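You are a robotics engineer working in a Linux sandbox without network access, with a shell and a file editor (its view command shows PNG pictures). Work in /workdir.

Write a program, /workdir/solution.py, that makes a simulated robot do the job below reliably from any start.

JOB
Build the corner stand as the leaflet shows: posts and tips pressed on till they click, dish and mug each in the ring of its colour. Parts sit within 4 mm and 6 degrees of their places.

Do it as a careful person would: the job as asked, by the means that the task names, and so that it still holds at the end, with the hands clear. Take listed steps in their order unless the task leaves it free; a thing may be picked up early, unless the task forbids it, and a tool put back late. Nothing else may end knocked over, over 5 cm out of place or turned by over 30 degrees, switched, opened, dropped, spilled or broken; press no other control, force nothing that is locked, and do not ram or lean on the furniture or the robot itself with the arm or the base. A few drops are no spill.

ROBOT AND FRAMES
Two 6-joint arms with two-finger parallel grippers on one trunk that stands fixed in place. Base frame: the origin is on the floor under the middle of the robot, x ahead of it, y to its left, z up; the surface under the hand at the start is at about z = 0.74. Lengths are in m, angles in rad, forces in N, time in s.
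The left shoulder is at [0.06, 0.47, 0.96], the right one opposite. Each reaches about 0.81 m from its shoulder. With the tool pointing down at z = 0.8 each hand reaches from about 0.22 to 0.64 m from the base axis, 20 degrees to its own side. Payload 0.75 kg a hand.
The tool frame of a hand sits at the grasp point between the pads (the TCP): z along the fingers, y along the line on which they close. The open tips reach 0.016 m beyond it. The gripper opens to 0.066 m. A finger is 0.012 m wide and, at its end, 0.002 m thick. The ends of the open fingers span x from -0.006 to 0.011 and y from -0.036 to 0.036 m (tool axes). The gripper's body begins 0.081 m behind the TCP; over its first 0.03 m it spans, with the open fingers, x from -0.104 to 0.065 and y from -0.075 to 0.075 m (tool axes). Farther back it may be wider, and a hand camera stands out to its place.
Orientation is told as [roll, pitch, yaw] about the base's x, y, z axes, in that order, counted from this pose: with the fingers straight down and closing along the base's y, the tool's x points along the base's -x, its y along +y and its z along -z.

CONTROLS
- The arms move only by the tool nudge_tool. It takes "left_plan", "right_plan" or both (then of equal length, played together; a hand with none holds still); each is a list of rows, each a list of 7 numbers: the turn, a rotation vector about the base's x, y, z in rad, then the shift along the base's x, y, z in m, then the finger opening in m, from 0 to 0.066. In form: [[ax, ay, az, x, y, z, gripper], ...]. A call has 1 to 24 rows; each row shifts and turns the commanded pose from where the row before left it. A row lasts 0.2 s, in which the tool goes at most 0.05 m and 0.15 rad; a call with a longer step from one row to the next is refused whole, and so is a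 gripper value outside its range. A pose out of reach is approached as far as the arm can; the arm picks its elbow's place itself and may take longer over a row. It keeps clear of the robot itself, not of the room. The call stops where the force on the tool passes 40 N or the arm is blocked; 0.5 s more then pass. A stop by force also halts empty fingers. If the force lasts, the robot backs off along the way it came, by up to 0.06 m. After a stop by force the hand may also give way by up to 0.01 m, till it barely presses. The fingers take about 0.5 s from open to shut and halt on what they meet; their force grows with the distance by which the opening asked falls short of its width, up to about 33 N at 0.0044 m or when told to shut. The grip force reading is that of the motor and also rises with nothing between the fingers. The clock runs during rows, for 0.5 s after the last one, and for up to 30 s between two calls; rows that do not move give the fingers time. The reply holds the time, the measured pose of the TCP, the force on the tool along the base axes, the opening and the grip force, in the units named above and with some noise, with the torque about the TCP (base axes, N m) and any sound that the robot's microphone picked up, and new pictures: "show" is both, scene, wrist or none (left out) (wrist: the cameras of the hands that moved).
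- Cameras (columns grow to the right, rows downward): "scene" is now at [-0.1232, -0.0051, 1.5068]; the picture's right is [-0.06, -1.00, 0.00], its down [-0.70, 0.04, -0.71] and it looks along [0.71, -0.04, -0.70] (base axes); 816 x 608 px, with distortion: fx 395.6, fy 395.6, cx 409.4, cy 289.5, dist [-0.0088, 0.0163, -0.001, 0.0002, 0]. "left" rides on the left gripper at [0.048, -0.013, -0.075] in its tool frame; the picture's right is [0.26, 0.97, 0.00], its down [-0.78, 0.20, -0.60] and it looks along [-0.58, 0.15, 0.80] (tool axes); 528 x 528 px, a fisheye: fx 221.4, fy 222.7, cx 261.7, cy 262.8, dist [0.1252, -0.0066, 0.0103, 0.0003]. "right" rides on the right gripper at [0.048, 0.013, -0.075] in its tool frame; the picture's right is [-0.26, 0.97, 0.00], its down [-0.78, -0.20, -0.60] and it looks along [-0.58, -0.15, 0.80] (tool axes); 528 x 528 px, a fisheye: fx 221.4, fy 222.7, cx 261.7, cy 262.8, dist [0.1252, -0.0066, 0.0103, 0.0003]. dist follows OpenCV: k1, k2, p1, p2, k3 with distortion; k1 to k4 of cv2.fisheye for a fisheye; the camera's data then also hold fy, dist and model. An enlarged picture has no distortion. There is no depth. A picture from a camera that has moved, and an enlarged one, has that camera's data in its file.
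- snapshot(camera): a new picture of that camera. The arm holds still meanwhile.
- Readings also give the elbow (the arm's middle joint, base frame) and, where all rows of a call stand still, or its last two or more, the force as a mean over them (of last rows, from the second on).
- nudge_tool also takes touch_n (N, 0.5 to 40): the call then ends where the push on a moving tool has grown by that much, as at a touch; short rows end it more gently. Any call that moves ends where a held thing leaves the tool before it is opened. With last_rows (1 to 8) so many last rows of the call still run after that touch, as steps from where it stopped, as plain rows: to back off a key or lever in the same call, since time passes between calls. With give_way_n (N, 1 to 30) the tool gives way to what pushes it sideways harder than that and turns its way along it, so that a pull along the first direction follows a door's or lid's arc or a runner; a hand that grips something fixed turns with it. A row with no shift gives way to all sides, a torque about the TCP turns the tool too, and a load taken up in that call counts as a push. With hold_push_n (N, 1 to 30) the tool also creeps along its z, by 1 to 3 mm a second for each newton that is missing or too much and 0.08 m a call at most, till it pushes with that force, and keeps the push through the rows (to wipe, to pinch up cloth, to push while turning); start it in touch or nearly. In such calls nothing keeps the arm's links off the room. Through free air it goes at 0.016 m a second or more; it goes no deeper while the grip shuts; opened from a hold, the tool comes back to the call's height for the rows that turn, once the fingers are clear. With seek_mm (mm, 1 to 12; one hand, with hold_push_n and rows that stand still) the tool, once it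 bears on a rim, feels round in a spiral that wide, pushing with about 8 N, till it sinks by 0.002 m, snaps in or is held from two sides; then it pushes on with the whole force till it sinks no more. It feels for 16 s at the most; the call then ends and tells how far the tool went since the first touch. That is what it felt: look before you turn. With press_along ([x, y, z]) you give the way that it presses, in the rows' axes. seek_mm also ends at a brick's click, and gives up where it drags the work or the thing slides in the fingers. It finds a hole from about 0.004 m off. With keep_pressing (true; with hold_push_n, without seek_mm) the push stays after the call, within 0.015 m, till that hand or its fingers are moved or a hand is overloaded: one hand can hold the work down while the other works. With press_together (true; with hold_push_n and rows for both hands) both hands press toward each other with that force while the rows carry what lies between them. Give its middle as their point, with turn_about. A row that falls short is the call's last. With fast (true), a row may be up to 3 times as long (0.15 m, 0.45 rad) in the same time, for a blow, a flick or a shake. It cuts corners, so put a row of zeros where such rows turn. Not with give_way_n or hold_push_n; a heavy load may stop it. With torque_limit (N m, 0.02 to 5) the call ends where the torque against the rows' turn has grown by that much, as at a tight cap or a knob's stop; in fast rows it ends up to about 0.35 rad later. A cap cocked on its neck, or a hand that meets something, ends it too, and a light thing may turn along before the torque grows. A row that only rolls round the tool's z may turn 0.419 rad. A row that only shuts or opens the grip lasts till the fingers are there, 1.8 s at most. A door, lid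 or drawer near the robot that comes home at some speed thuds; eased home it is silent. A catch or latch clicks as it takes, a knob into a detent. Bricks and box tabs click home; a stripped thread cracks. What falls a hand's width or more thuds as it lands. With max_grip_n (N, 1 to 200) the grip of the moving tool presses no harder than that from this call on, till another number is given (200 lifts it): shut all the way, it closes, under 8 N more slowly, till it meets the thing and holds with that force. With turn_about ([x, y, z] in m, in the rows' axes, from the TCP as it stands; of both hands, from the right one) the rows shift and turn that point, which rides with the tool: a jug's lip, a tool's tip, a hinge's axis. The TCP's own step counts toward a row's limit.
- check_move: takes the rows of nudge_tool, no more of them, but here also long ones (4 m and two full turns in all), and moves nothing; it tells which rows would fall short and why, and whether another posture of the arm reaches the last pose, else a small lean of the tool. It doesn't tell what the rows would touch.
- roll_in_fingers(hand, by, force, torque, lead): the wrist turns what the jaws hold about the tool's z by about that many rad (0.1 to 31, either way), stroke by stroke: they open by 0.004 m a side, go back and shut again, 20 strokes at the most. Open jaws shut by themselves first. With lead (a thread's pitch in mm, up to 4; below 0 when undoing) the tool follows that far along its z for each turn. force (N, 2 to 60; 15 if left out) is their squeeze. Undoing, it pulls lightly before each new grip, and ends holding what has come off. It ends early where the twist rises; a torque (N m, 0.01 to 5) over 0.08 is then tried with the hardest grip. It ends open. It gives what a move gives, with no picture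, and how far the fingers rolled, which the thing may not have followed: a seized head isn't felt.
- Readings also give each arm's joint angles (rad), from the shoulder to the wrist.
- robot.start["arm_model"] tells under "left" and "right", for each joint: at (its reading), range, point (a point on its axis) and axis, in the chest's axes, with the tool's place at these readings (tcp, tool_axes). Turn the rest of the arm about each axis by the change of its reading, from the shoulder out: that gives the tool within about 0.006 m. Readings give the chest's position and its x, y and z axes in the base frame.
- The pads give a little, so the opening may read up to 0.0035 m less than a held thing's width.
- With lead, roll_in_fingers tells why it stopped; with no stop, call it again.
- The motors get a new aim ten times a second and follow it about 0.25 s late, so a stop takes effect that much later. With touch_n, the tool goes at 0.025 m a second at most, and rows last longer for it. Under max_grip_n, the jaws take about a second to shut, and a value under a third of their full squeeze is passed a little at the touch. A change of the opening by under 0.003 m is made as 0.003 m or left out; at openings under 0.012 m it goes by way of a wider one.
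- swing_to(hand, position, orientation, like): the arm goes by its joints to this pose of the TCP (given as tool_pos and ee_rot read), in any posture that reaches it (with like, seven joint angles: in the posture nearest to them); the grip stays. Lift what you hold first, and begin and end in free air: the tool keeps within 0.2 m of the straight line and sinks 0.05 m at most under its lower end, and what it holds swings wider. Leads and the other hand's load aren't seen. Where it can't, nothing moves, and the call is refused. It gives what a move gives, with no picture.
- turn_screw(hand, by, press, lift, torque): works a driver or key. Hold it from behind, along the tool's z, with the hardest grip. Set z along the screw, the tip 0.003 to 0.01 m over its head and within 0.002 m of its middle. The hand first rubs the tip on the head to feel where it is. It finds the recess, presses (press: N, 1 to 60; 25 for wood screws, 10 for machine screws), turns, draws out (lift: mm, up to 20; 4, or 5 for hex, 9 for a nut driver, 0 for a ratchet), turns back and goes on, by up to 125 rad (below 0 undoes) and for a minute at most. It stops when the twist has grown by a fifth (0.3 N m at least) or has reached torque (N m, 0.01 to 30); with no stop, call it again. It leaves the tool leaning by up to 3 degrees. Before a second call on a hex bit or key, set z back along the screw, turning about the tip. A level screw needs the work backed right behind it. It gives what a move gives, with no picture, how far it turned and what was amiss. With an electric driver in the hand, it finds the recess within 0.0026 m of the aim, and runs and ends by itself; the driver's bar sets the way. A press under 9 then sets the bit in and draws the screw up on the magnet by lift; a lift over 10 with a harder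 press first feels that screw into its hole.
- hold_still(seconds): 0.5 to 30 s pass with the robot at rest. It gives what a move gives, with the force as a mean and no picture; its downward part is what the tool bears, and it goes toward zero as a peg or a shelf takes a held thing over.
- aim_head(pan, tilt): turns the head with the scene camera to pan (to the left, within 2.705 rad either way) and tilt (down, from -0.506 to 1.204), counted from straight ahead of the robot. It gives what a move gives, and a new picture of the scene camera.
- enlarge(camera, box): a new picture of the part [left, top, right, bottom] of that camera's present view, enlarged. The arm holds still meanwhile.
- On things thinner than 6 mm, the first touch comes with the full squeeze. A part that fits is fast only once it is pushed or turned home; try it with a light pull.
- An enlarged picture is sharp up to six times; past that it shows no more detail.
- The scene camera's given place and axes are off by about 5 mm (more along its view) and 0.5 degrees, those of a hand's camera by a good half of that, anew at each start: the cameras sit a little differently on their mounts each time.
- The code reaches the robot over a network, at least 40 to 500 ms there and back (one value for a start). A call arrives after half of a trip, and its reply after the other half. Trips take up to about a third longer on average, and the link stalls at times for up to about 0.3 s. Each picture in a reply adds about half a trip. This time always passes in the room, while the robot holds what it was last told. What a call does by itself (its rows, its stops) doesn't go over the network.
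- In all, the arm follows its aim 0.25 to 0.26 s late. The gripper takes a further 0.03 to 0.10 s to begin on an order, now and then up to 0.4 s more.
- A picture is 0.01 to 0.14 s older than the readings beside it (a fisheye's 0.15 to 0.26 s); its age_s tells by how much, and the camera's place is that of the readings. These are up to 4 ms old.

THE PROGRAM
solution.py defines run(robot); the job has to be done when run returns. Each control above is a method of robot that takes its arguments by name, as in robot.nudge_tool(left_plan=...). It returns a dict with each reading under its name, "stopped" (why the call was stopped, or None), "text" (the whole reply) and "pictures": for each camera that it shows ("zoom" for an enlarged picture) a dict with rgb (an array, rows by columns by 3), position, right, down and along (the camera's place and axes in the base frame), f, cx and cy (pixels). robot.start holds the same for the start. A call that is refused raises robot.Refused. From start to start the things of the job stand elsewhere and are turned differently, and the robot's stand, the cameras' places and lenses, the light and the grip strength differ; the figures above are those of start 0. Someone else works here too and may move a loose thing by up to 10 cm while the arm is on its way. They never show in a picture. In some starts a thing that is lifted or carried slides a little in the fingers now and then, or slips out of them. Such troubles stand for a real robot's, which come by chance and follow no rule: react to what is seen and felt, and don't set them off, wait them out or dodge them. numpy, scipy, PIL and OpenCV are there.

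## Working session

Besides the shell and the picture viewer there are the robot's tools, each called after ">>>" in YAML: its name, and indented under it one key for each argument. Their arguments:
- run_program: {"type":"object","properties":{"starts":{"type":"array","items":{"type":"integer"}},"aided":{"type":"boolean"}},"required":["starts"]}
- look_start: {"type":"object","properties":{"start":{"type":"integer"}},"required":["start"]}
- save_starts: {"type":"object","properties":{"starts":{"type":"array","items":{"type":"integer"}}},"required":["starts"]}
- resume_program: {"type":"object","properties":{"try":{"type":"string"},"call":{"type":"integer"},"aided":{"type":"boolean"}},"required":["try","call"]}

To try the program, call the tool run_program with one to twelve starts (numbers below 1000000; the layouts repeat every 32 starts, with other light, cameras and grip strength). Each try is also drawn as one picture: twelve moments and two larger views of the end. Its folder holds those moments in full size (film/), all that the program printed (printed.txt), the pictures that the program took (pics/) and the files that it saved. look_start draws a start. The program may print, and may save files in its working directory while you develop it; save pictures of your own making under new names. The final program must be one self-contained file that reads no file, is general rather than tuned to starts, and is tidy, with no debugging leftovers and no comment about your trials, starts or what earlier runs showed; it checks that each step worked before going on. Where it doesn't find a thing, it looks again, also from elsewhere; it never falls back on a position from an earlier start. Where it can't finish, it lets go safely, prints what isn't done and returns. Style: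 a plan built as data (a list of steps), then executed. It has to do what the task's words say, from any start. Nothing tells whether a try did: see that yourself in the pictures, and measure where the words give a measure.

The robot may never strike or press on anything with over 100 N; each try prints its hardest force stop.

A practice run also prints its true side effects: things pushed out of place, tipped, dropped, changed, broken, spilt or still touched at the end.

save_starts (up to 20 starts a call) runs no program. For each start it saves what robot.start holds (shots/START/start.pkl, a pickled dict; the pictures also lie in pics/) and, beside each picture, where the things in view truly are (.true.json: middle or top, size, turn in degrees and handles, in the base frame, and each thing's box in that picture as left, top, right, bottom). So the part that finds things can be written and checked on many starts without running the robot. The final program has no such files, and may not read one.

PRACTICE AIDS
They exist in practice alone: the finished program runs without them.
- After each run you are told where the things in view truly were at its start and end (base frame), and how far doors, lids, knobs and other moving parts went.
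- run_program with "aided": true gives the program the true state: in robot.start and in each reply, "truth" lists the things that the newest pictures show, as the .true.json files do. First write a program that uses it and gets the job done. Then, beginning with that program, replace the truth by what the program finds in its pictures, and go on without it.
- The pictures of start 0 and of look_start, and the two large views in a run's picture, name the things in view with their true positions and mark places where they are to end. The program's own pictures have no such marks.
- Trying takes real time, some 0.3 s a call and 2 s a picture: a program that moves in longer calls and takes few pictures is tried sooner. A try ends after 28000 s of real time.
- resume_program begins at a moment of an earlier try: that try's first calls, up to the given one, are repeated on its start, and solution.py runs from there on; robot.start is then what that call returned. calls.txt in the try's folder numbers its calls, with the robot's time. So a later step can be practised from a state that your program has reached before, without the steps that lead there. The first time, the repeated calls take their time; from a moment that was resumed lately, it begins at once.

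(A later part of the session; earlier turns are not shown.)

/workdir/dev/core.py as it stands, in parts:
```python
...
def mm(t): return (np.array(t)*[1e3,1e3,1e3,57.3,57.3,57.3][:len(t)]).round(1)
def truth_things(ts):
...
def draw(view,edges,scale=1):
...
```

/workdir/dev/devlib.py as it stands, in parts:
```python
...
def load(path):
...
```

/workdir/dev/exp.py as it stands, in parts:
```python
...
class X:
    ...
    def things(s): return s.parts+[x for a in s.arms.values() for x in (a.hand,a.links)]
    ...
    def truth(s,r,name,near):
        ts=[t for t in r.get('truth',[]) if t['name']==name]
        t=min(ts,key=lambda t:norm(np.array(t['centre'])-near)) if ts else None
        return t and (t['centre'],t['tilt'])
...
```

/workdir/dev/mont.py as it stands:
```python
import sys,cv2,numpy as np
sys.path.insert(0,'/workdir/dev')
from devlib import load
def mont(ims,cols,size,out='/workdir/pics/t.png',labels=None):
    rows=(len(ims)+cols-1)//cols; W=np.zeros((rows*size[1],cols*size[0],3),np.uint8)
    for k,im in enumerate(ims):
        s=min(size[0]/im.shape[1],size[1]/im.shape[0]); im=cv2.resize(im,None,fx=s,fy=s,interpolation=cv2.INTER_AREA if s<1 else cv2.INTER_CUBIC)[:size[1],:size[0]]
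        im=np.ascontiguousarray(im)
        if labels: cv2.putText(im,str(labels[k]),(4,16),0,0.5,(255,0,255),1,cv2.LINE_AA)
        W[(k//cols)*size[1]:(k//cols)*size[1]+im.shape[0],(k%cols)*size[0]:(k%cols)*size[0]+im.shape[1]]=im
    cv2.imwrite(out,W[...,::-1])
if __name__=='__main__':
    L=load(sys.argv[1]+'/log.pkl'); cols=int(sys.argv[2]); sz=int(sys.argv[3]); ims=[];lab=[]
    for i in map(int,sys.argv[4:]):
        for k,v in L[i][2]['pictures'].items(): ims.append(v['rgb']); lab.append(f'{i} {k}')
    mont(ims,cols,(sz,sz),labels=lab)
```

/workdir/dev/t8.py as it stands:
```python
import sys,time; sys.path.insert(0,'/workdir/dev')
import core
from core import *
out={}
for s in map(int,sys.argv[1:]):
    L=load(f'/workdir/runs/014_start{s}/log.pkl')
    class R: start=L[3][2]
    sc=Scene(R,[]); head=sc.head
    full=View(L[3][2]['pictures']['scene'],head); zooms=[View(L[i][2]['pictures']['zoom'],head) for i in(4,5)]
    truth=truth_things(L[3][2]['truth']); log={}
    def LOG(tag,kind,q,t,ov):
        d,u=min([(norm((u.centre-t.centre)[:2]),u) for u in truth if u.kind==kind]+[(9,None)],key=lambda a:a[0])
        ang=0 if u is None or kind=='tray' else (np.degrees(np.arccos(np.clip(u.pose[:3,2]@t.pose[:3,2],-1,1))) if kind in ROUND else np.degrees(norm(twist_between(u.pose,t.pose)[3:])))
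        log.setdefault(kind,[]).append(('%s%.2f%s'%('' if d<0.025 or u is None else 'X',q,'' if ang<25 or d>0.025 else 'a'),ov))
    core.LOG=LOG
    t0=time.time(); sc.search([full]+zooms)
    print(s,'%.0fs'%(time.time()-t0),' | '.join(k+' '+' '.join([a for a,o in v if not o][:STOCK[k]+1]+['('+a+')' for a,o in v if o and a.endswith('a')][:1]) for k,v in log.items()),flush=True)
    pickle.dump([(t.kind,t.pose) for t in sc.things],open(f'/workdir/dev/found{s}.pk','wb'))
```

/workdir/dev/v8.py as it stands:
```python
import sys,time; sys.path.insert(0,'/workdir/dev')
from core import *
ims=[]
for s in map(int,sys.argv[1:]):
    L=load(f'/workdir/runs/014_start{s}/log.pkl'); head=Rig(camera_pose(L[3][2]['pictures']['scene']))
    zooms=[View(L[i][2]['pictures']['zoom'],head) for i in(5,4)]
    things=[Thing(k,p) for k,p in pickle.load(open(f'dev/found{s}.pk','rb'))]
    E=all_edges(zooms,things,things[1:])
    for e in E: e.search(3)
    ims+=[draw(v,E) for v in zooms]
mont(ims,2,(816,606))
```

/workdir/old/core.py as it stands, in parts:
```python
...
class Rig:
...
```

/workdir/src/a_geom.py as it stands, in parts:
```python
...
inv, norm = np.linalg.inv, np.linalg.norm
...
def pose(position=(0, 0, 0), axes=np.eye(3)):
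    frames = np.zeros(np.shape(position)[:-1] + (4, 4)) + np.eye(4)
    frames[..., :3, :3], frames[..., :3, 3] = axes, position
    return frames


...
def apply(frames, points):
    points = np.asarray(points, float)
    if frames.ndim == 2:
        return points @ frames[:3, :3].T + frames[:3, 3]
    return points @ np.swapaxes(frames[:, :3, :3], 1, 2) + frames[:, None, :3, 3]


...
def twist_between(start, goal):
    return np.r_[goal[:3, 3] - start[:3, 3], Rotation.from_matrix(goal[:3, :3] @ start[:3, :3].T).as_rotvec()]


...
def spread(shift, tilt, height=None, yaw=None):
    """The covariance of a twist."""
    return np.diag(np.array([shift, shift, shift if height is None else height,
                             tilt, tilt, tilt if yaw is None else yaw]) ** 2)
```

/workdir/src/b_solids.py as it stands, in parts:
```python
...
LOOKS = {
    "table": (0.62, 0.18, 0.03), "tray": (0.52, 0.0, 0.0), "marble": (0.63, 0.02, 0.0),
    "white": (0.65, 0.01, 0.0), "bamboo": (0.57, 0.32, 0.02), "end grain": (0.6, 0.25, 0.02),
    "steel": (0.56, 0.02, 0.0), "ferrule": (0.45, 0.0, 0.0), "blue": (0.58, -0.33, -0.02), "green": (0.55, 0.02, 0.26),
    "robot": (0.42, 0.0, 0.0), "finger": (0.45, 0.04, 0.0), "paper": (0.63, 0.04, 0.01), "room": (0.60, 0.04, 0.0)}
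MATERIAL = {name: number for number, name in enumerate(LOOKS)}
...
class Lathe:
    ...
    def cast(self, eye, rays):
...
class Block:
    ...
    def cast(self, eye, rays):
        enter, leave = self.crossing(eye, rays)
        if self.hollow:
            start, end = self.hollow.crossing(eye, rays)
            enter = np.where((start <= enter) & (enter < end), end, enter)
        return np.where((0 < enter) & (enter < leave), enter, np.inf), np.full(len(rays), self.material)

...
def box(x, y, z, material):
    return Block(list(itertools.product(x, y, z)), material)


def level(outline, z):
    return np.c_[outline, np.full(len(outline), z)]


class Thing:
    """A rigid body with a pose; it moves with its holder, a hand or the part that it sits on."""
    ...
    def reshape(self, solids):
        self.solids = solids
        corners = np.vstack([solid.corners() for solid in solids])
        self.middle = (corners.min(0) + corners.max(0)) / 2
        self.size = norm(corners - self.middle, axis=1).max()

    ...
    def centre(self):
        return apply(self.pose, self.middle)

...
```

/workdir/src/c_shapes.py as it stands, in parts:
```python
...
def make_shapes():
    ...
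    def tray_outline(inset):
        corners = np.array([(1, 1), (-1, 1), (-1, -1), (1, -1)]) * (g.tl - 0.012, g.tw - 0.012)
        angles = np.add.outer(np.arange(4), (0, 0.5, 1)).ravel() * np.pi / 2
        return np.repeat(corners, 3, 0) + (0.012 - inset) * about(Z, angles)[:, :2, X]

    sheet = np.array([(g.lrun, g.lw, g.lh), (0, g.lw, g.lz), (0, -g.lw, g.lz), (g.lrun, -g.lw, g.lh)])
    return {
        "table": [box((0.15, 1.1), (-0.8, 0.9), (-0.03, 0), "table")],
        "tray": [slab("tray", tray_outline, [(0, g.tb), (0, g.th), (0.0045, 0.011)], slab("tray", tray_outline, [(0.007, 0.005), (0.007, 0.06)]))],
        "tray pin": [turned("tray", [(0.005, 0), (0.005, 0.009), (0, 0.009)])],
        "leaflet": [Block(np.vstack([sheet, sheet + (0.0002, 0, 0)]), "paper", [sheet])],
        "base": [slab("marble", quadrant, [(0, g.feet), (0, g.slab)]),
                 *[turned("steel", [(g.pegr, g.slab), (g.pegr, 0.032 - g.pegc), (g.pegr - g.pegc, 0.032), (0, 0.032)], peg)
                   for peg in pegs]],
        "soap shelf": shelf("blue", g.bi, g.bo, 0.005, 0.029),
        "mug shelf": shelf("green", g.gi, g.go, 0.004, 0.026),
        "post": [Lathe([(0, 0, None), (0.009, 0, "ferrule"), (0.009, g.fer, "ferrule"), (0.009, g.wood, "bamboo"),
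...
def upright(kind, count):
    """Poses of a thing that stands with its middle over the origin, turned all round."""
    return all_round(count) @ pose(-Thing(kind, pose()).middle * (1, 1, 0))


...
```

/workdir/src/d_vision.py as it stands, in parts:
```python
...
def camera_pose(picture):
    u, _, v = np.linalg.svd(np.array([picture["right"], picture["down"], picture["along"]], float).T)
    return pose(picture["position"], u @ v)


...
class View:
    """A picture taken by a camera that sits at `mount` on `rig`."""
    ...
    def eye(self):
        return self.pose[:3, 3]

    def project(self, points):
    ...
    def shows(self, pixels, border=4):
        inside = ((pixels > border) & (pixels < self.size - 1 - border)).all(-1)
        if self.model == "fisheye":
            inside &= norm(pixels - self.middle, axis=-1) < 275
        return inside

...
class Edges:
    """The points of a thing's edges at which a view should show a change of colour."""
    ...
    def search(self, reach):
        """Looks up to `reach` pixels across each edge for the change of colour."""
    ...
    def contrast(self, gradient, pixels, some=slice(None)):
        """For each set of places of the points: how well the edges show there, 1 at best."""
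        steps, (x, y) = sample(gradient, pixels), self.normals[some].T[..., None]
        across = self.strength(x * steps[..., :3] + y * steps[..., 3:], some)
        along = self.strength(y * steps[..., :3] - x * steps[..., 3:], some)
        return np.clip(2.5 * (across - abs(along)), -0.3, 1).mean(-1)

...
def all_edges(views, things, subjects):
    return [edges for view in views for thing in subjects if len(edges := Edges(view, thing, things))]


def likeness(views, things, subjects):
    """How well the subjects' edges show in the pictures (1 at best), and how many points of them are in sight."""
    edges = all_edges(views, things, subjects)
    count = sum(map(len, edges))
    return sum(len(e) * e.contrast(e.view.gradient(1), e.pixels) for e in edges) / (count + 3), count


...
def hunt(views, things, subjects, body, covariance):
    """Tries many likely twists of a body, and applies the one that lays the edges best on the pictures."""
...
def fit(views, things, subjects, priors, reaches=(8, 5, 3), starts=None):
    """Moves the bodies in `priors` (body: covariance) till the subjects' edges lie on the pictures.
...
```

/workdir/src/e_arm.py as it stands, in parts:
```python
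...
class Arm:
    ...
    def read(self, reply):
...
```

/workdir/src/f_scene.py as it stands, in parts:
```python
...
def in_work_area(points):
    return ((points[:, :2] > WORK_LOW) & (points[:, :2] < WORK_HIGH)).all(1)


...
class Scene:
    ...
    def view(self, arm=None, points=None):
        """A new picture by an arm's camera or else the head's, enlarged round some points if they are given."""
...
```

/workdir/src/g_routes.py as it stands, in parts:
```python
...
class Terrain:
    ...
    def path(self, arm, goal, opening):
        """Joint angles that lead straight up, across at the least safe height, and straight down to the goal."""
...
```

View /workdir/pics/t.png

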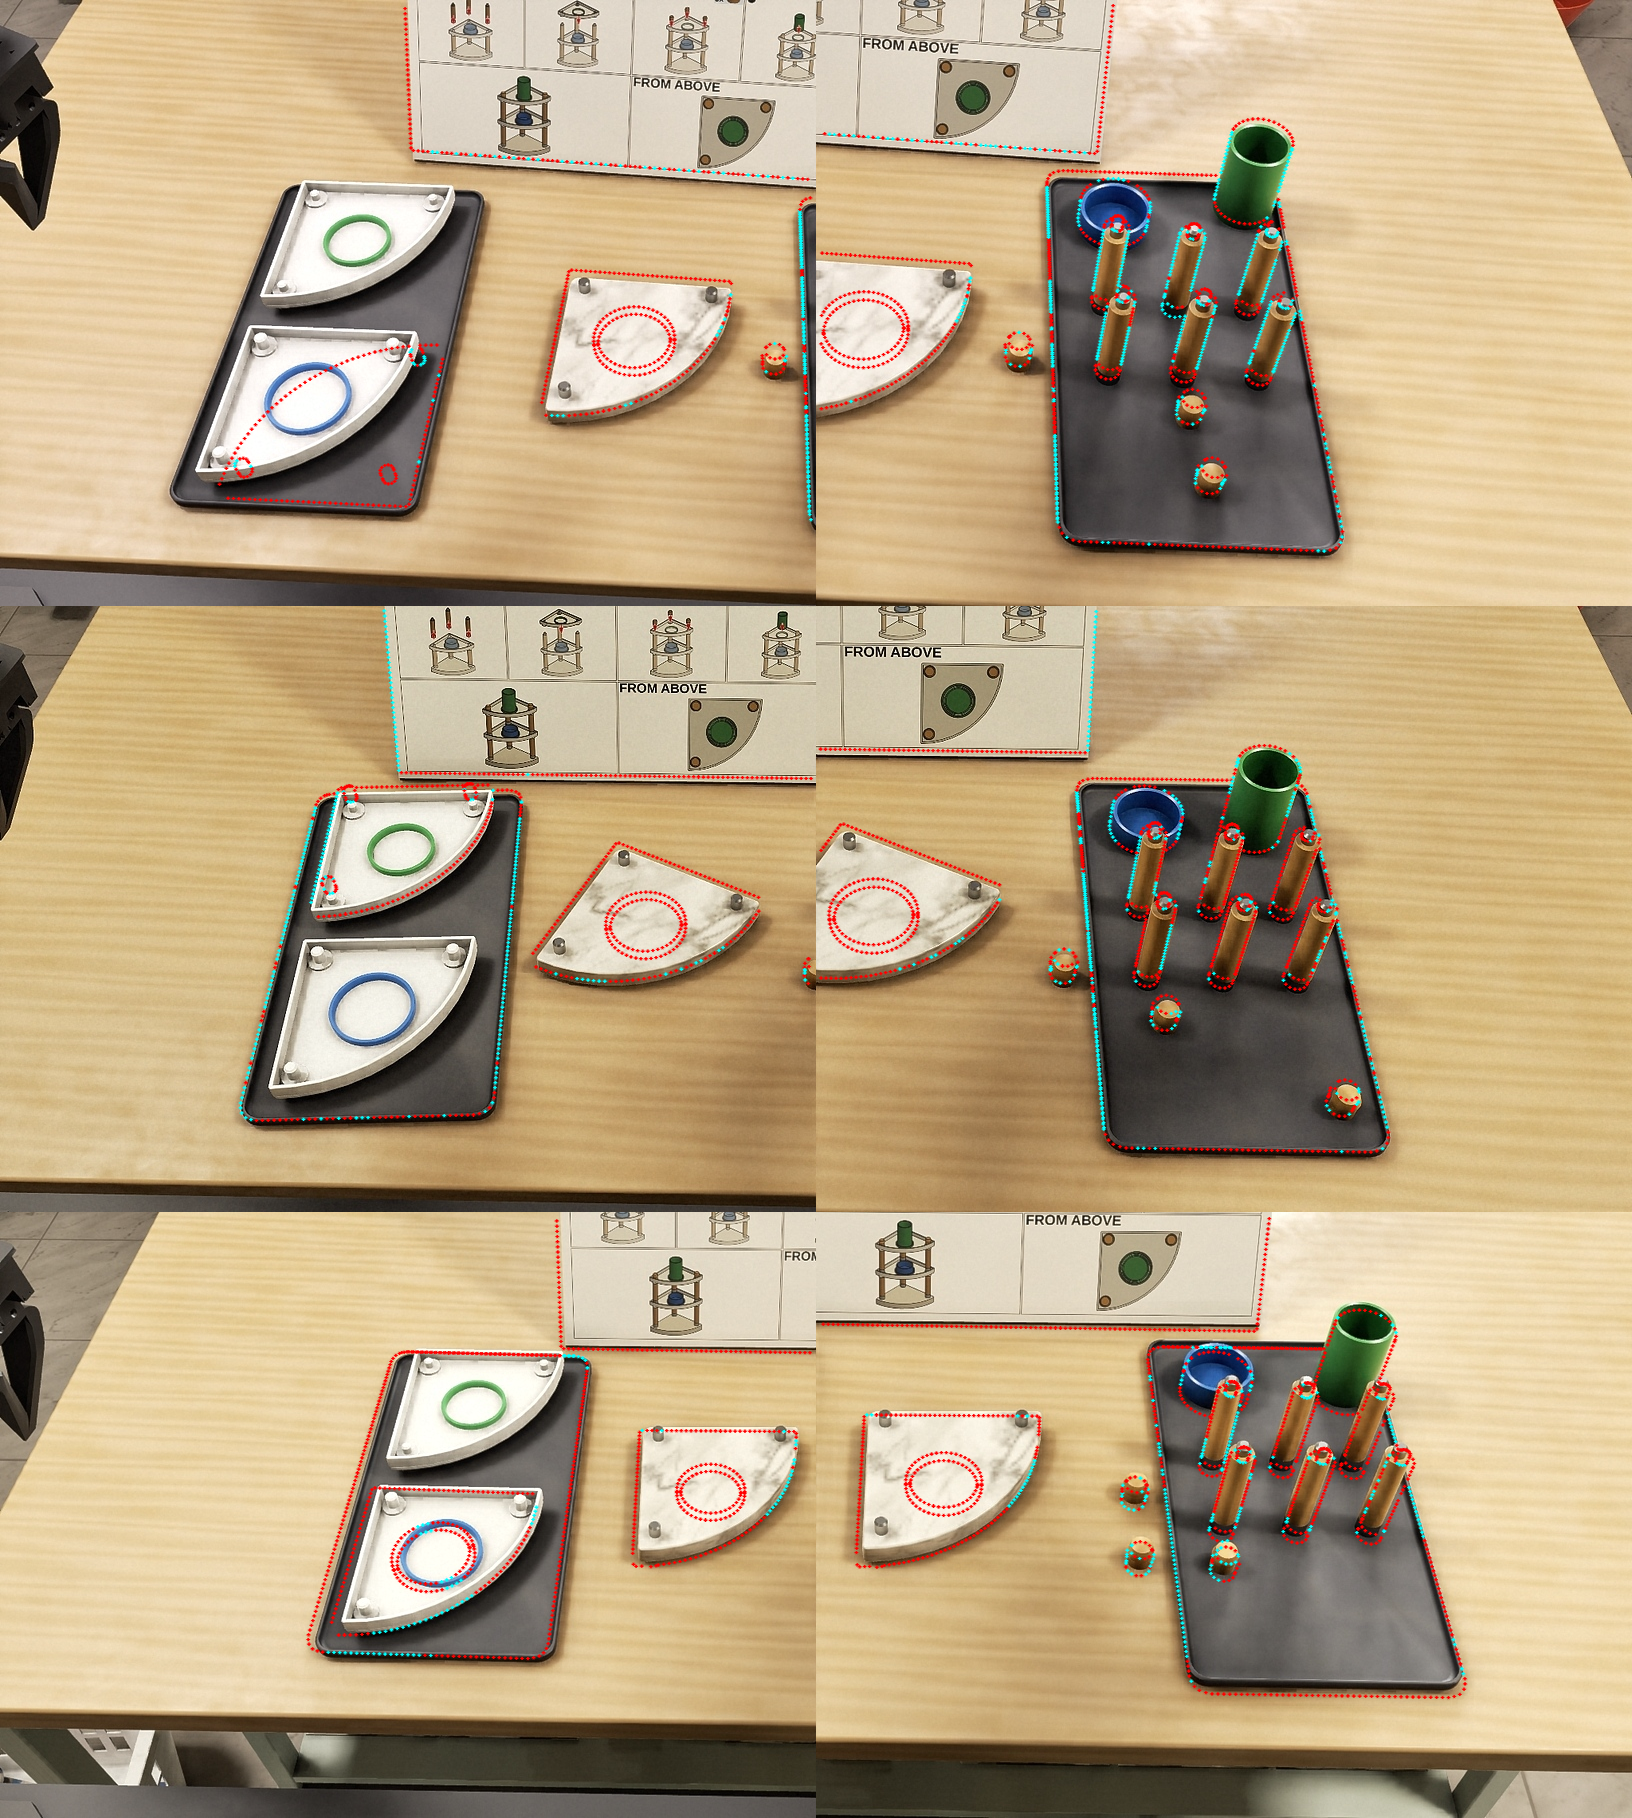

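```bash
cd /workdir; sed -i 's/\[(0, g.tb), (0, g.th), (0.0045, 0.011)\]/[(0.006, 0), (0, g.tb), (0, g.th), (0.0045, 0.011)]/' src/c_shapes.py
sed -i "s/pickle.dump(\[(t.kind,t.pose) for t in sc.things\]/pickle.dump((head.pose,[(t.kind,t.pose) for t in sc.things])/" dev/t8.py
sed -i "s/    things=\[Thing(k,p) for k,p in pickle.load(open(f'dev\/found{s}.pk','rb'))\]/    head.pose,F=pickle.load(open(f'dev\/found{s}.pk','rb')); things=[Thing(k,p) for k,p in F]/" dev/v8.py
cat > dev/both.sh <<'EOF'
#!/bin/bash
# both.sh script a b c d ... : runs the script on the starts in two processes
export OMP_NUM_THREADS=1 OPENBLAS_NUM_THREADS=1
s=$1; shift; n=$(( ($#+1)/2 ))
python3 $s "${@:1:$n}" > /tmp/a.txt 2>&1 &
python3 $s "${@:$((n+1))}" > /tmp/b.txt 2>&1; wait; cat /tmp/a.txt /tmp/b.txt
EOF
chmod +x dev/both.sh; dev/both.sh dev/t8.py 2 3 4 7 10 13 15 18 21 25 30 31
```

```text
2 41s tray 0.70 0.63 X0.30 | leaflet 0.87 0.57 | soap shelf 0.94 X0.50 (0.58a) | mug shelf X0.53 0.38 | base X0.33 X0.24 | post 0.67 0.65 0.63 0.63 0.61 0.59 0.32 | mug 0.61 X0.28 | dish 0.78 X0.04 | tip 0.75 0.66 0.53 X0.37 (0.50a)
3 43s tray X0.72 0.54 X0.32 | leaflet 0.88 0.51 | soap shelf 0.91 X0.50 (0.56a) | mug shelf 0.92 X0.53 (0.53a) | base 0.91 X0.20 (0.38a) | post 0.67 0.60 0.57 0.53 0.52 0.50 0.45 | mug 0.68 X0.45 | dish 0.87 X0.07 | tip 0.78 0.77 0.74 X0.33 (0.58a)
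4 44s tray X0.72 X0.41 | leaflet 0.64 0.54 | soap shelf 0.81 X0.47 (0.52a) | mug shelf 0.91 X0.41 | base 0.88 X0.19 (0.34a) | post 0.67 0.57 0.56 0.53 0.48 0.43 0.42 | mug 0.81 X0.24 | dish 0.89 X0.25 | tip 0.83 0.83 0.74 0.36a (0.58a)
7 42s tray 0.84 0.56 X0.25 | leaflet 0.97 0.48 | soap shelf 0.85 X0.48 (0.37a) | mug shelf 0.90 X0.49 | base 0.39 X0.22 (0.34a) | post 0.71 0.70 0.70 0.69 0.66 0.65 X0.26 | mug 0.62 X0.49 | dish 0.76 X0.07 | tip 0.75 0.71 0.71 X0.35 (0.58a)
10 42s tray 0.83 0.75 | leaflet 0.87 0.48 | soap shelf 0.97 X0.56 (0.60a) | mug shelf 0.95 X0.49 | base 0.94 X0.19 (0.38a) | post 0.71 0.70 0.67 0.63 0.62 0.55 0.39 | mug 0.77 X0.34 | dish 0.85 X0.09 | tip 0.86 0.83 0.69 X0.34 (0.69a)
13 38s tray 0.65 0.62 X0.36 | leaflet 0.97 0.52 | soap shelf 0.98 X0.58 | mug shelf 0.97 X0.45 | base 0.91 X0.13 (0.37a) | post 0.67 0.67 0.67 0.66 0.66 0.64 X0.19 | mug 0.81 X0.18 | dish 0.67 X0.05 | tip 0.81 0.77 0.73 0.30a (0.62a)
15 40s tray 0.45 0.41 X0.27 | leaflet 0.77 0.50 | soap shelf 0.97 X0.54 (0.55a) | mug shelf 0.92 X0.50 | base 0.34 X0.22 | post 0.62 0.59 0.59 0.57 0.57 0.56 X0.36 | mug 0.79 X0.23 | dish 0.88 X0.15 | tip 0.72 0.69 0.67 X0.61 (0.52a)
18 40s tray 0.75 0.65 X0.63 | leaflet 0.81 0.48 | soap shelf 0.90 X0.51 (0.57a) | mug shelf 0.93 X0.54 | base 0.89 X0.34 (0.39a) | post 0.70 0.68 0.66 0.65 0.63 0.56 0.37 | mug 0.79 X0.27 | dish 0.84 X0.04 | tip 0.80 0.70 0.63 X0.61 (0.63a)
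21 38s tray 0.80 0.57 X0.26 | leaflet 0.85 0.44 | soap shelf 0.92 X0.54 (0.56a) | mug shelf 0.91 X0.55 | base 0.86 X0.20 (0.30a) | post 0.66 0.64 0.55 0.53 0.51 0.49 0.37 | mug 0.82 X0.07 | dish 0.89 X0.05 | tip 0.79 0.70 0.68 0.30 (0.47a)
25 40s tray X0.90 0.64 | leaflet 0.65 0.43 | soap shelf 0.97 X0.31 (0.57a) | mug shelf X0.33 0.26 | base 0.93 X0.56 (0.38a) | post 0.67 0.65 0.58 0.55 0.52 0.52 X0.47 | mug 0.79 X0.31 | dish 0.85 X0.07 | tip 0.82 0.81 0.76 X0.54 (0.54a)
30 44s tray X0.82 X0.64 0.60 | leaflet 0.80 0.47 | soap shelf X0.51 0.46 | mug shelf 0.73 X0.28 (0.30a) | base X0.23 X0.21 | post 0.63 0.62 0.62 0.62 0.54 0.49 0.38 | mug 0.86 X0.25 | dish 0.68 X0.33 | tip 0.79 0.71 X0.51 0.50 (0.65a)
31 38s tray 0.76 0.65 | leaflet 0.84 0.47 | soap shelf 0.96 X0.21 | mug shelf 0.49 X0.22 | base 0.92 X0.18 (0.35a) | post 0.69 0.69 0.64 0.62 0.56 0.54 0.38 | mug 0.84 X0.45 | dish 0.68 X0.10 | tip 0.87 0.81 X0.40 0.40a (0.60a)
```

```bash
cd /workdir; python3 - <<'EOF'
import sys,time; sys.path.insert(0,'/workdir/dev')
from core import *
ims=[]
for s in (2,25,30,31,7,15):
    L=load(f'/workdir/runs/014_start{s}/log.pkl'); head=Rig(camera_pose(L[3][2]['pictures']['scene']))
    zooms=[View(L[3][2]['pictures']['scene'],head)]
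    head.pose,F=pickle.load(open(f'dev/found{s}.pk','rb')); things=[Thing(k,p) for k,p in F]
    E=all_edges(zooms,things,things[1:])
    for e in E: e.search(3)
    ims+=[draw(v,E,2)[300:900,400:1200] for v in zooms]
mont(ims,2,(800,600))
EOF
```

```text
(no output)
```

View /workdir/pics/t.png

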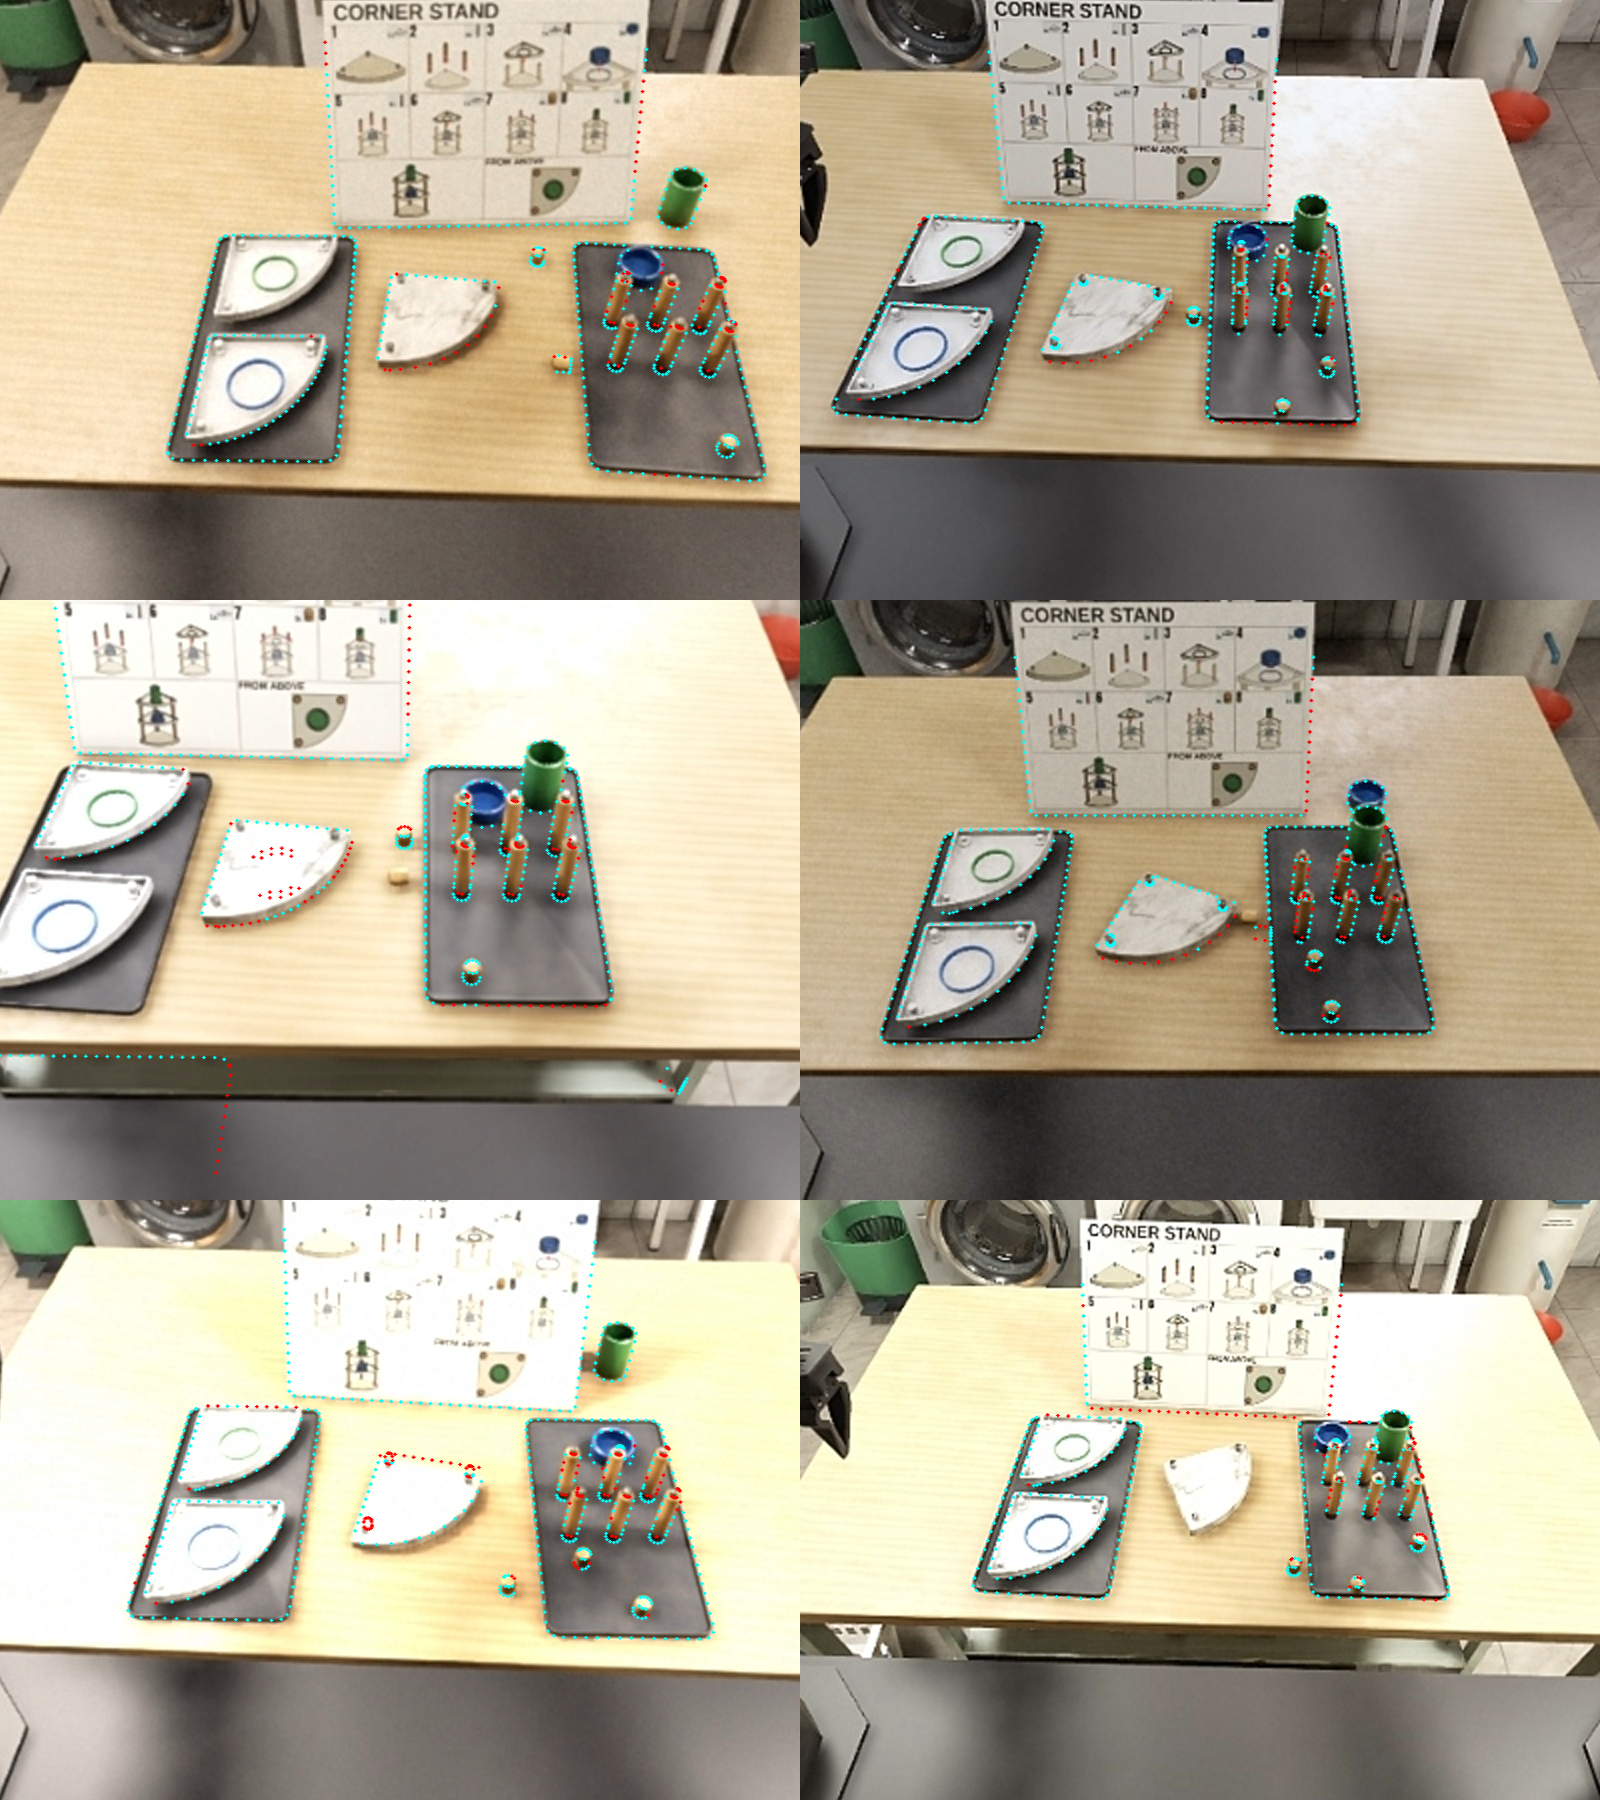

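```bash
cd /workdir; cat > dev/t11.py <<'EOF'
# rank of the true pose among the scan's guesses
import sys,time; sys.path.insert(0,'/workdir/dev')
import core
from core import *
core.LOOKS['floor']=(0.57,0.09,0.015); core.MATERIAL['floor']=len(core.LOOKS)-1; core.LOOK=np.array(list(LOOKS.values())); core.WOODEN=np.r_[core.WOODEN,False]
def scan2(view, floors, kind, attitudes, blur, back, stages):
    grid = np.mgrid[0:view.size[1]:3, 0:view.size[0]:3][::-1]
    pixels = grid.reshape(2, -1).T
    rays = view.rays(pixels)
    depth, material, _ = cast(floors, view.eye, rays)
    spots = view.eye + rays * np.minimum(depth, 9)[:, None]
    gradient = view.gradient(blur)
    usable = np.flatnonzero(view.shows(pixels) & in_work_area(spots))
    patches = np.c_[pixels // (0.25 * view.focal)][usable]
    guesses = []
    for patch in np.unique(patches, axis=0):
        places = spots[usable[(patches == patch).all(1)]]
        middle = places.mean(0)
        backdrop = Thing("floor", pose(middle), [box((-2, 2), (-2, 2), (-0.02, 0), back)])
        for attitude in attitudes:
            thing = Thing(kind, pose(middle) @ attitude)
            edges = Edges(view, thing, [thing, backdrop], 3.0)
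            if len(edges) < 10: continue
            points, shifts = apply(thing.pose, edges.local), places - middle
            for count, keep in stages:
                some = slice(None, None, max(1, len(points) // count))
                scores = edges.contrast(gradient, view.project(points[some] + shifts[:, None]), some)
                order = np.argsort(-scores)[:keep]
                shifts, scores = shifts[order], scores[order]
            guesses += zip(scores, pose(shifts) @ thing.pose)
    return guesses
for s in map(int,sys.argv[1:]):
    L=load(f'/workdir/runs/014_start{s}/log.pkl'); head=Rig(camera_pose(L[3][2]['pictures']['scene']))
    full=View(L[3][2]['pictures']['scene'],head); truth=truth_things(L[3][2]['truth']); out=[]
    for blur in (1.5,2.5,4):
      t0=time.time(); o=[]
      g=sorted(scan2(full,truth[:1],'base',upright('base',40),blur,'floor',((16,60),(60,10))),key=lambda a:-a[0])
      tried=[]
      for sc,f in g:
        t=Thing('base',f)
        if all(norm(u.centre-t.centre)>0.03 or norm(twist_between(u.pose,f)[3:])>0.5 for _,u in tried): tried.append((sc,t))
        if len(tried)>40: break
      for u in truth:
        if u.kind in('base','soap shelf','mug shelf'):
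            r=[(k,sc,norm((u.centre-t.centre)[:2]),norm(twist_between(u.pose,t.pose)[3:])) for k,(sc,t) in enumerate(tried) if norm((u.centre-t.centre)[:2])<0.03 and norm(twist_between(u.pose,t.pose)[3:])<0.4]
            o.append(u.kind[0]+('%d:%.2f/%.0f'%(r[0][0],r[0][1],np.degrees(r[0][3])) if r else '--'))
      out.append(' '.join(sorted(o))+' n%.2f'%tried[3][0])
    print(s,'%.0fs'%(time.time()-t0),' | '.join(out),flush=True)
EOF
dev/both.sh dev/t11.py 2 3 4 7 10 13 15 18 21 25 30 31
```

```text
2 6s b0:0.57/4 m2:0.46/1 s1:0.46/10 n0.37 | b0:0.60/5 m1:0.55/1 s2:0.53/10 n0.38 | b0:0.59/5 m1:0.58/10 s2:0.56/1 n0.41
3 6s b0:0.63/4 m1:0.59/3 s2:0.40/3 n0.38 | b1:0.62/4 m0:0.62/3 s2:0.50/3 n0.41 | b1:0.63/5 m0:0.64/3 s2:0.58/6 n0.48
4 7s b0:0.68/2 m-- s-- n0.40 | b0:0.67/2 m-- s-- n0.43 | b2:0.55/2 m-- s-- n0.43
7 6s b0:0.59/2 m1:0.50/1 s2:0.48/1 n0.34 | b0:0.55/2 m2:0.49/1 s1:0.51/1 n0.34 | b2:0.47/2 m1:0.50/1 s0:0.54/1 n0.32
10 6s b0:0.59/2 m1:0.57/0 s2:0.51/0 n0.38 | b1:0.57/2 m0:0.58/0 s2:0.54/0 n0.40 | b2:0.55/2 m0:0.60/9 s1:0.57/0 n0.39
13 5s b0:0.64/1 m1:0.63/3 s2:0.50/3 n0.37 | b1:0.63/1 m0:0.65/3 s2:0.53/3 n0.41 | b1:0.60/1 m0:0.63/3 s2:0.53/3 n0.41
15 5s b0:0.59/4 m1:0.49/2 s2:0.42/2 n0.34 | b0:0.61/4 m1:0.51/2 s2:0.48/2 n0.38 | b1:0.54/4 m0:0.55/7 s2:0.50/2 n0.40
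18 5s b0:0.74/1 m1:0.52/9 s2:0.45/9 n0.39 | b0:0.61/1 m1:0.54/9 s2:0.49/9 n0.36 | b2:0.52/1 m0:0.59/9 s1:0.53/9 n0.42
21 6s b0:0.62/3 m1:0.50/2 s2:0.44/2 n0.37 | b1:0.56/3 m0:0.58/2 s2:0.49/2 n0.39 | b2:0.50/6 m0:0.59/2 s1:0.51/2 n0.42
25 6s b0:0.75/2 m1:0.56/6 s2:0.45/6 n0.40 | b0:0.68/2 m1:0.61/3 s2:0.50/6 n0.44 | b1:0.60/7 m0:0.62/3 s2:0.52/6 n0.43
30 7s b0:0.64/3 m-- s-- n0.35 | b0:0.66/3 m-- s-- n0.40 | b0:0.65/3 m-- s-- n0.42
31 6s b1:0.62/4 m0:0.63/1 s2:0.44/10 n0.35 | b0:0.67/4 m1:0.62/1 s2:0.47/10 n0.35 | b1:0.58/4 m0:0.62/1 s2:0.52/10 n0.39
```

```bash
cd /workdir; python3 - <<'EOF'
import sys; sys.argv=['x']
exec(open('dev/t11.py').read())
for s in (4,30):
    L=load(f'/workdir/runs/014_start{s}/log.pkl'); head=Rig(camera_pose(L[3][2]['pictures']['scene']))
    full=View(L[3][2]['pictures']['scene'],head); truth=truth_things(L[3][2]['truth'])
    print([(u.kind,u.centre.round(3)) for u in truth if u.kind not in ROUND])
    g=sorted(scan2(full,truth[:1],'base',upright('base',40),2.5,'floor',((16,60),(60,10))),key=lambda a:-a[0]); tried=[]
    for sc,f in g:
        t=Thing('base',f)
        if all(norm(u.centre-t.centre)>0.03 or norm(twist_between(u.pose,f)[3:])>0.5 for _,u in tried): tried.append((sc,t)); print('%.2f'%sc,t.centre,np.degrees(np.arctan2(f[1,0],f[0,0])))
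        if len(tried)>4: break
EOF
```

```text
[('table', array([0.625, 0.05 , 0.725])), ('base', array([0.448, 0.189, 0.757])), ('soap shelf', array([0.366, 0.397, 0.76 ])), ('mug shelf', array([0.536, 0.398, 0.758])), ('tray', array([0.451, 0.397, 0.745]))]
0.67 [0.4679 0.2029 0.7572] 180.0
0.58 [0.3971 0.4265 0.7572] 180.0
0.55 [0.5662 0.4265 0.7572] 180.0
0.43 [0.4329 0.3953 0.7572] 0.0
0.39 [0.4153 0.3972 0.7572] -162.00000000000006
[('table', array([0.625, 0.05 , 0.725])), ('base', array([0.483, 0.147, 0.757])), ('soap shelf', array([0.398, 0.355, 0.76 ])), ('mug shelf', array([0.568, 0.344, 0.758])), ('tray', array([0.483, 0.35 , 0.745]))]
0.66 [0.4943 0.1682 0.7572] 171.0
0.63 [0.585  0.3736 0.7572] 171.0
0.53 [0.416  0.3796 0.7572] 171.0
0.40 [0.4765 0.1931 0.7572] 153.0
0.40 [0.4573 0.3571 0.7572] 0.0
```

```bash
cd /workdir; cat > dev/t12.py <<'EOF'
import sys; sys.path.insert(0,'/workdir/dev')
from core import *
for s in map(int,sys.argv[1:]):
    L=load(f'/workdir/runs/014_start{s}/log.pkl'); o=[]
    for i in (0,3):
        head=Rig(camera_pose(L[i][2]['pictures']['scene'])); p0=head.pose
        v=View(L[i][2]['pictures']['scene'],head); T=truth_things(L[3][2]['truth']); S=[t for t in T[1:] if t.kind!='leaflet']
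        hunt([v],T,S,head,spread(0.008,0.02)); fit([v],T,S,{head:spread(0.008,0.02)},starts={head:p0})
        c=np.array([0.45,0.05,0.75]); d=apply(head.pose@inv(p0),c)-c
        o.append('%s at table %s q%.2f pan %s'%(mm(twist_between(p0,head.pose)),mm(d),likeness([v],T,S)[0],L[i][2].get('head pan, tilt')))
    print(s,' | '.join(o))
EOF
dev/both.sh dev/t12.py 2 3 4 7 10 13 15 18 21 25 30 31
python3 - <<'EOF'
import sys; sys.path.insert(0,'/workdir/dev')
from core import *
for s in range(32):
    st=pickle.load(open(f'/workdir/shots/{s}/start.pkl','rb')); v=View(st['pictures']['scene'],Rig(camera_pose(st['pictures']['scene'])))
    px=v.project(level(list(itertools.product((0.2,0.8),(-0.45,0.58))),0.74)); print(s,px.min(0).round(),px.max(0).round(),v.eye.round(2),end=' ; ' if s%2==0 else '\n')
EOF
```

```text
2 [-3.9 -0.5  8.6 -0.2  0.2 -0.2] at table [-6.1 -4.8  6.6] q0.68 pan [0.15, 1.115] | [-6.5  1.2  7.3 -0.2  0.2 -0.3] at table [-8.5 -4.   5.4] q0.69 pan [0.031, 0.855]
3 [ 3.3  3.4 -4.2  0.3  0.4 -0.8] at table [-2.  -0.7 -8.4] q0.60 pan [0.201, 0.81] | [ 2.7  2.7 -3.6  0.3  0.4 -0.9] at table [-1.3 -2.2 -6.9] q0.61 pan [0.024, 0.888]
4 [-2.   3.7 -5.4 -0.7  0.5 -0.3] at table [ -8.8  -8.7 -11.3] q0.60 pan [0.07, 0.976] | [-1.6  4.9 -4.3 -0.8  0.6 -0.4] at table [ -8.9  -8.9 -10.6] q0.63 pan [0.042, 0.873]
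7 [ 1.2 -5.6 -1.8 -0.   0.1 -0.3] at table [-0.4 -9.  -3.3] q0.70 pan [0.019, 0.846] | [ 0.4 -4.9 -2.3 -0.   0.1 -0.4] at table [-0.4 -9.2 -3.2] q0.69 pan [0.045, 0.883]
10 [-1.8  5.5  2.8 -0.2 -0.2  0.4] at table [0.3 7.7 4.5] q0.78 pan [0.072, 0.869] | [-1.9  5.7  2.7 -0.2 -0.2  0.4] at table [0.3 7.8 4.5] q0.80 pan [0.038, 0.883]
13 [ 0.1 -0.8  1.8 -0.2 -0.1 -0.4] at table [ 1.9 -7.3  2.9] q0.66 pan [0.187, 0.845] | [ 0.4 -1.1  2.3 -0.2 -0.1 -0.3] at table [ 1.5 -7.4  2.8] q0.73 pan [0.024, 0.885]
15 [-4.3 -1.4 11.3 -0.1 -0.6  0.1] at table [ 3.  -2.1 17.1] q0.63 pan [0.229, 1.014] | [-5.7 -2.  10.7 -0.2 -0.5  0.1] at table [ 1.1 -3.7 15.9] q0.65 pan [0.024, 0.867]
18 [-3.2 -2.4  1.7  0.2  0.3  0.2] at table [-7.9  2.7 -1.6] q0.70 pan [0.222, 0.826] | [-4.5 -1.5  1.3  0.3  0.2  0.2] at table [-7.3  4.3 -0.4] q0.74 pan [0.017, 0.885]
21 [ 2.6  4.  -1.9 -0.4  0.3 -0.5] at table [-0.9 -6.7 -5. ] q0.64 pan [0.215, 0.942] | [ 3.   4.3 -1.9 -0.4  0.3 -0.5] at table [-0.8 -6.1 -5.4] q0.63 pan [0.024, 0.873]
25 [-2.5  9.7 -1.6 -0.4  0.3 -0.2] at table [-6.3  2.9 -4.9] q0.64 pan [0.213, 0.997] | [-2.2  9.1 -2.  -0.3  0.2 -0.2] at table [-4.9  3.6 -4.4] q0.69 pan [0.026, 0.871]
30 [ 1.6  1.2 -2.4 -0.8 -0.  -0.7] at table [  2.3 -16.7  -2.4] q0.58 pan [0.26, 0.822] | [-0.   3.5 -0.8 -1.   0.2 -0.7] at table [ -1.6 -16.8  -3.1] q0.63 pan [0.012, 0.885]
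31 [ 0.4 -1.5 -5.1 -0.1  0.3 -0.4] at table [-3.  -6.8 -8. ] q0.77 pan [0.368, 1.056] | [ 0.4  0.1 -5.1  0.   0.3 -0.4] at table [-2.5 -4.4 -7.6] q0.78 pan [0.009, 0.86]
0 [ 88. 249.] [622. 471.] [-0.12 -0.01  1.51] ; 1 [151. 241.] [664. 467.] [-0.12  0.01  1.51]
2 [181.  88.] [654. 329.] [-0.14  0.01  1.48] ; 3 [160. 216.] [733. 514.] [-0.13  0.02  1.5 ]
4 [140. 156.] [655. 378.] [-0.13  0.01  1.49] ; 5 [259. 158.] [682. 432.] [-0.14  0.03  1.49]
6 [208. 164.] [654. 395.] [-0.14  0.01  1.49] ; 7 [149. 229.] [622. 413.] [-0.13  0.    1.5 ]
8 [243. 219.] [678. 474.] [-0.13  0.02  1.5 ] ; 9 [223. 222.] [669. 464.] [-0.13  0.02  1.5 ]
10 [163. 214.] [637. 416.] [-0.13  0.01  1.5 ] ; 11 [166. 216.] [716. 498.] [-0.13  0.02  1.5 ]
12 [192. 138.] [699. 417.] [-0.14  0.02  1.49] ; 13 [217. 221.] [647. 440.] [-0.13  0.02  1.5 ]
14 [ 95. 243.] [564. 475.] [-0.12 -0.01  1.51] ; 15 [236. 157.] [636. 377.] [-0.14  0.02  1.49]
16 [115. 150.] [580. 370.] [-0.14 -0.01  1.49] ; 17 [214.  98.] [699. 391.] [-0.14  0.02  1.49]
18 [223. 226.] [662. 461.] [-0.13  0.02  1.5 ] ; 19 [221.  96.] [751. 446.] [-0.14  0.02  1.49]
20 [262. 126.] [677. 403.] [-0.14  0.02  1.49] ; 21 [227. 183.] [645. 406.] [-0.13  0.02  1.49]
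22 [123. 143.] [578. 358.] [-0.14 -0.01  1.49] ; 23 [266. 232.] [699. 513.] [-0.13  0.03  1.51]
24 [142. 130.] [660. 361.] [-0.14  0.01  1.49] ; 25 [222. 158.] [647. 386.] [-0.14  0.02  1.49]
26 [189. 218.] [701. 488.] [-0.13  0.02  1.5 ] ; 27 [254. 112.] [692. 403.] [-0.14  0.02  1.49]
28 [155. 288.] [614. 465.] [-0.12  0.    1.51] ; 29 [118. 229.] [682. 470.] [-0.12  0.01  1.5 ]
30 [183. 207.] [749. 526.] [-0.13  0.02  1.5 ] ; 31 [256. 118.] [686. 405.] [-0.14  0.02  1.49]
```

```bash
cd /workdir; python3 - <<'EOF'
import sys,time; sys.path.insert(0,'/workdir/dev')
from core import *
ims=[];lab=[]
for s in (2,3,7,10,13,15,18,21,25,30,31):
    L=load(f'/workdir/runs/014_start{s}/log.pkl'); head=Rig(camera_pose(L[3][2]['pictures']['scene'])); p0=head.pose
    v=View(L[3][2]['pictures']['scene'],head); T=truth_things(L[3][2]['truth']); S=[t for t in T[1:] if t.kind!='leaflet']
    hunt([v],T,S,head,spread(0.008,0.02)); fit([v],T,S,{head:spread(0.008,0.02)},starts={head:p0})
    z=View(L[4][2]['pictures']['zoom'],head)
    for t in T:
        if t.kind=='tip' and (t.centre[2]<0.752):
            x,y=z.project(t.centre).astype(int); ims.append(z.rgb[max(y-40,0):y+40,max(x-40,0):x+40].astype(np.uint8)); lab.append(s)
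mont(ims,6,(240,240),labels=lab)
EOF
```

```text
(no output)
```

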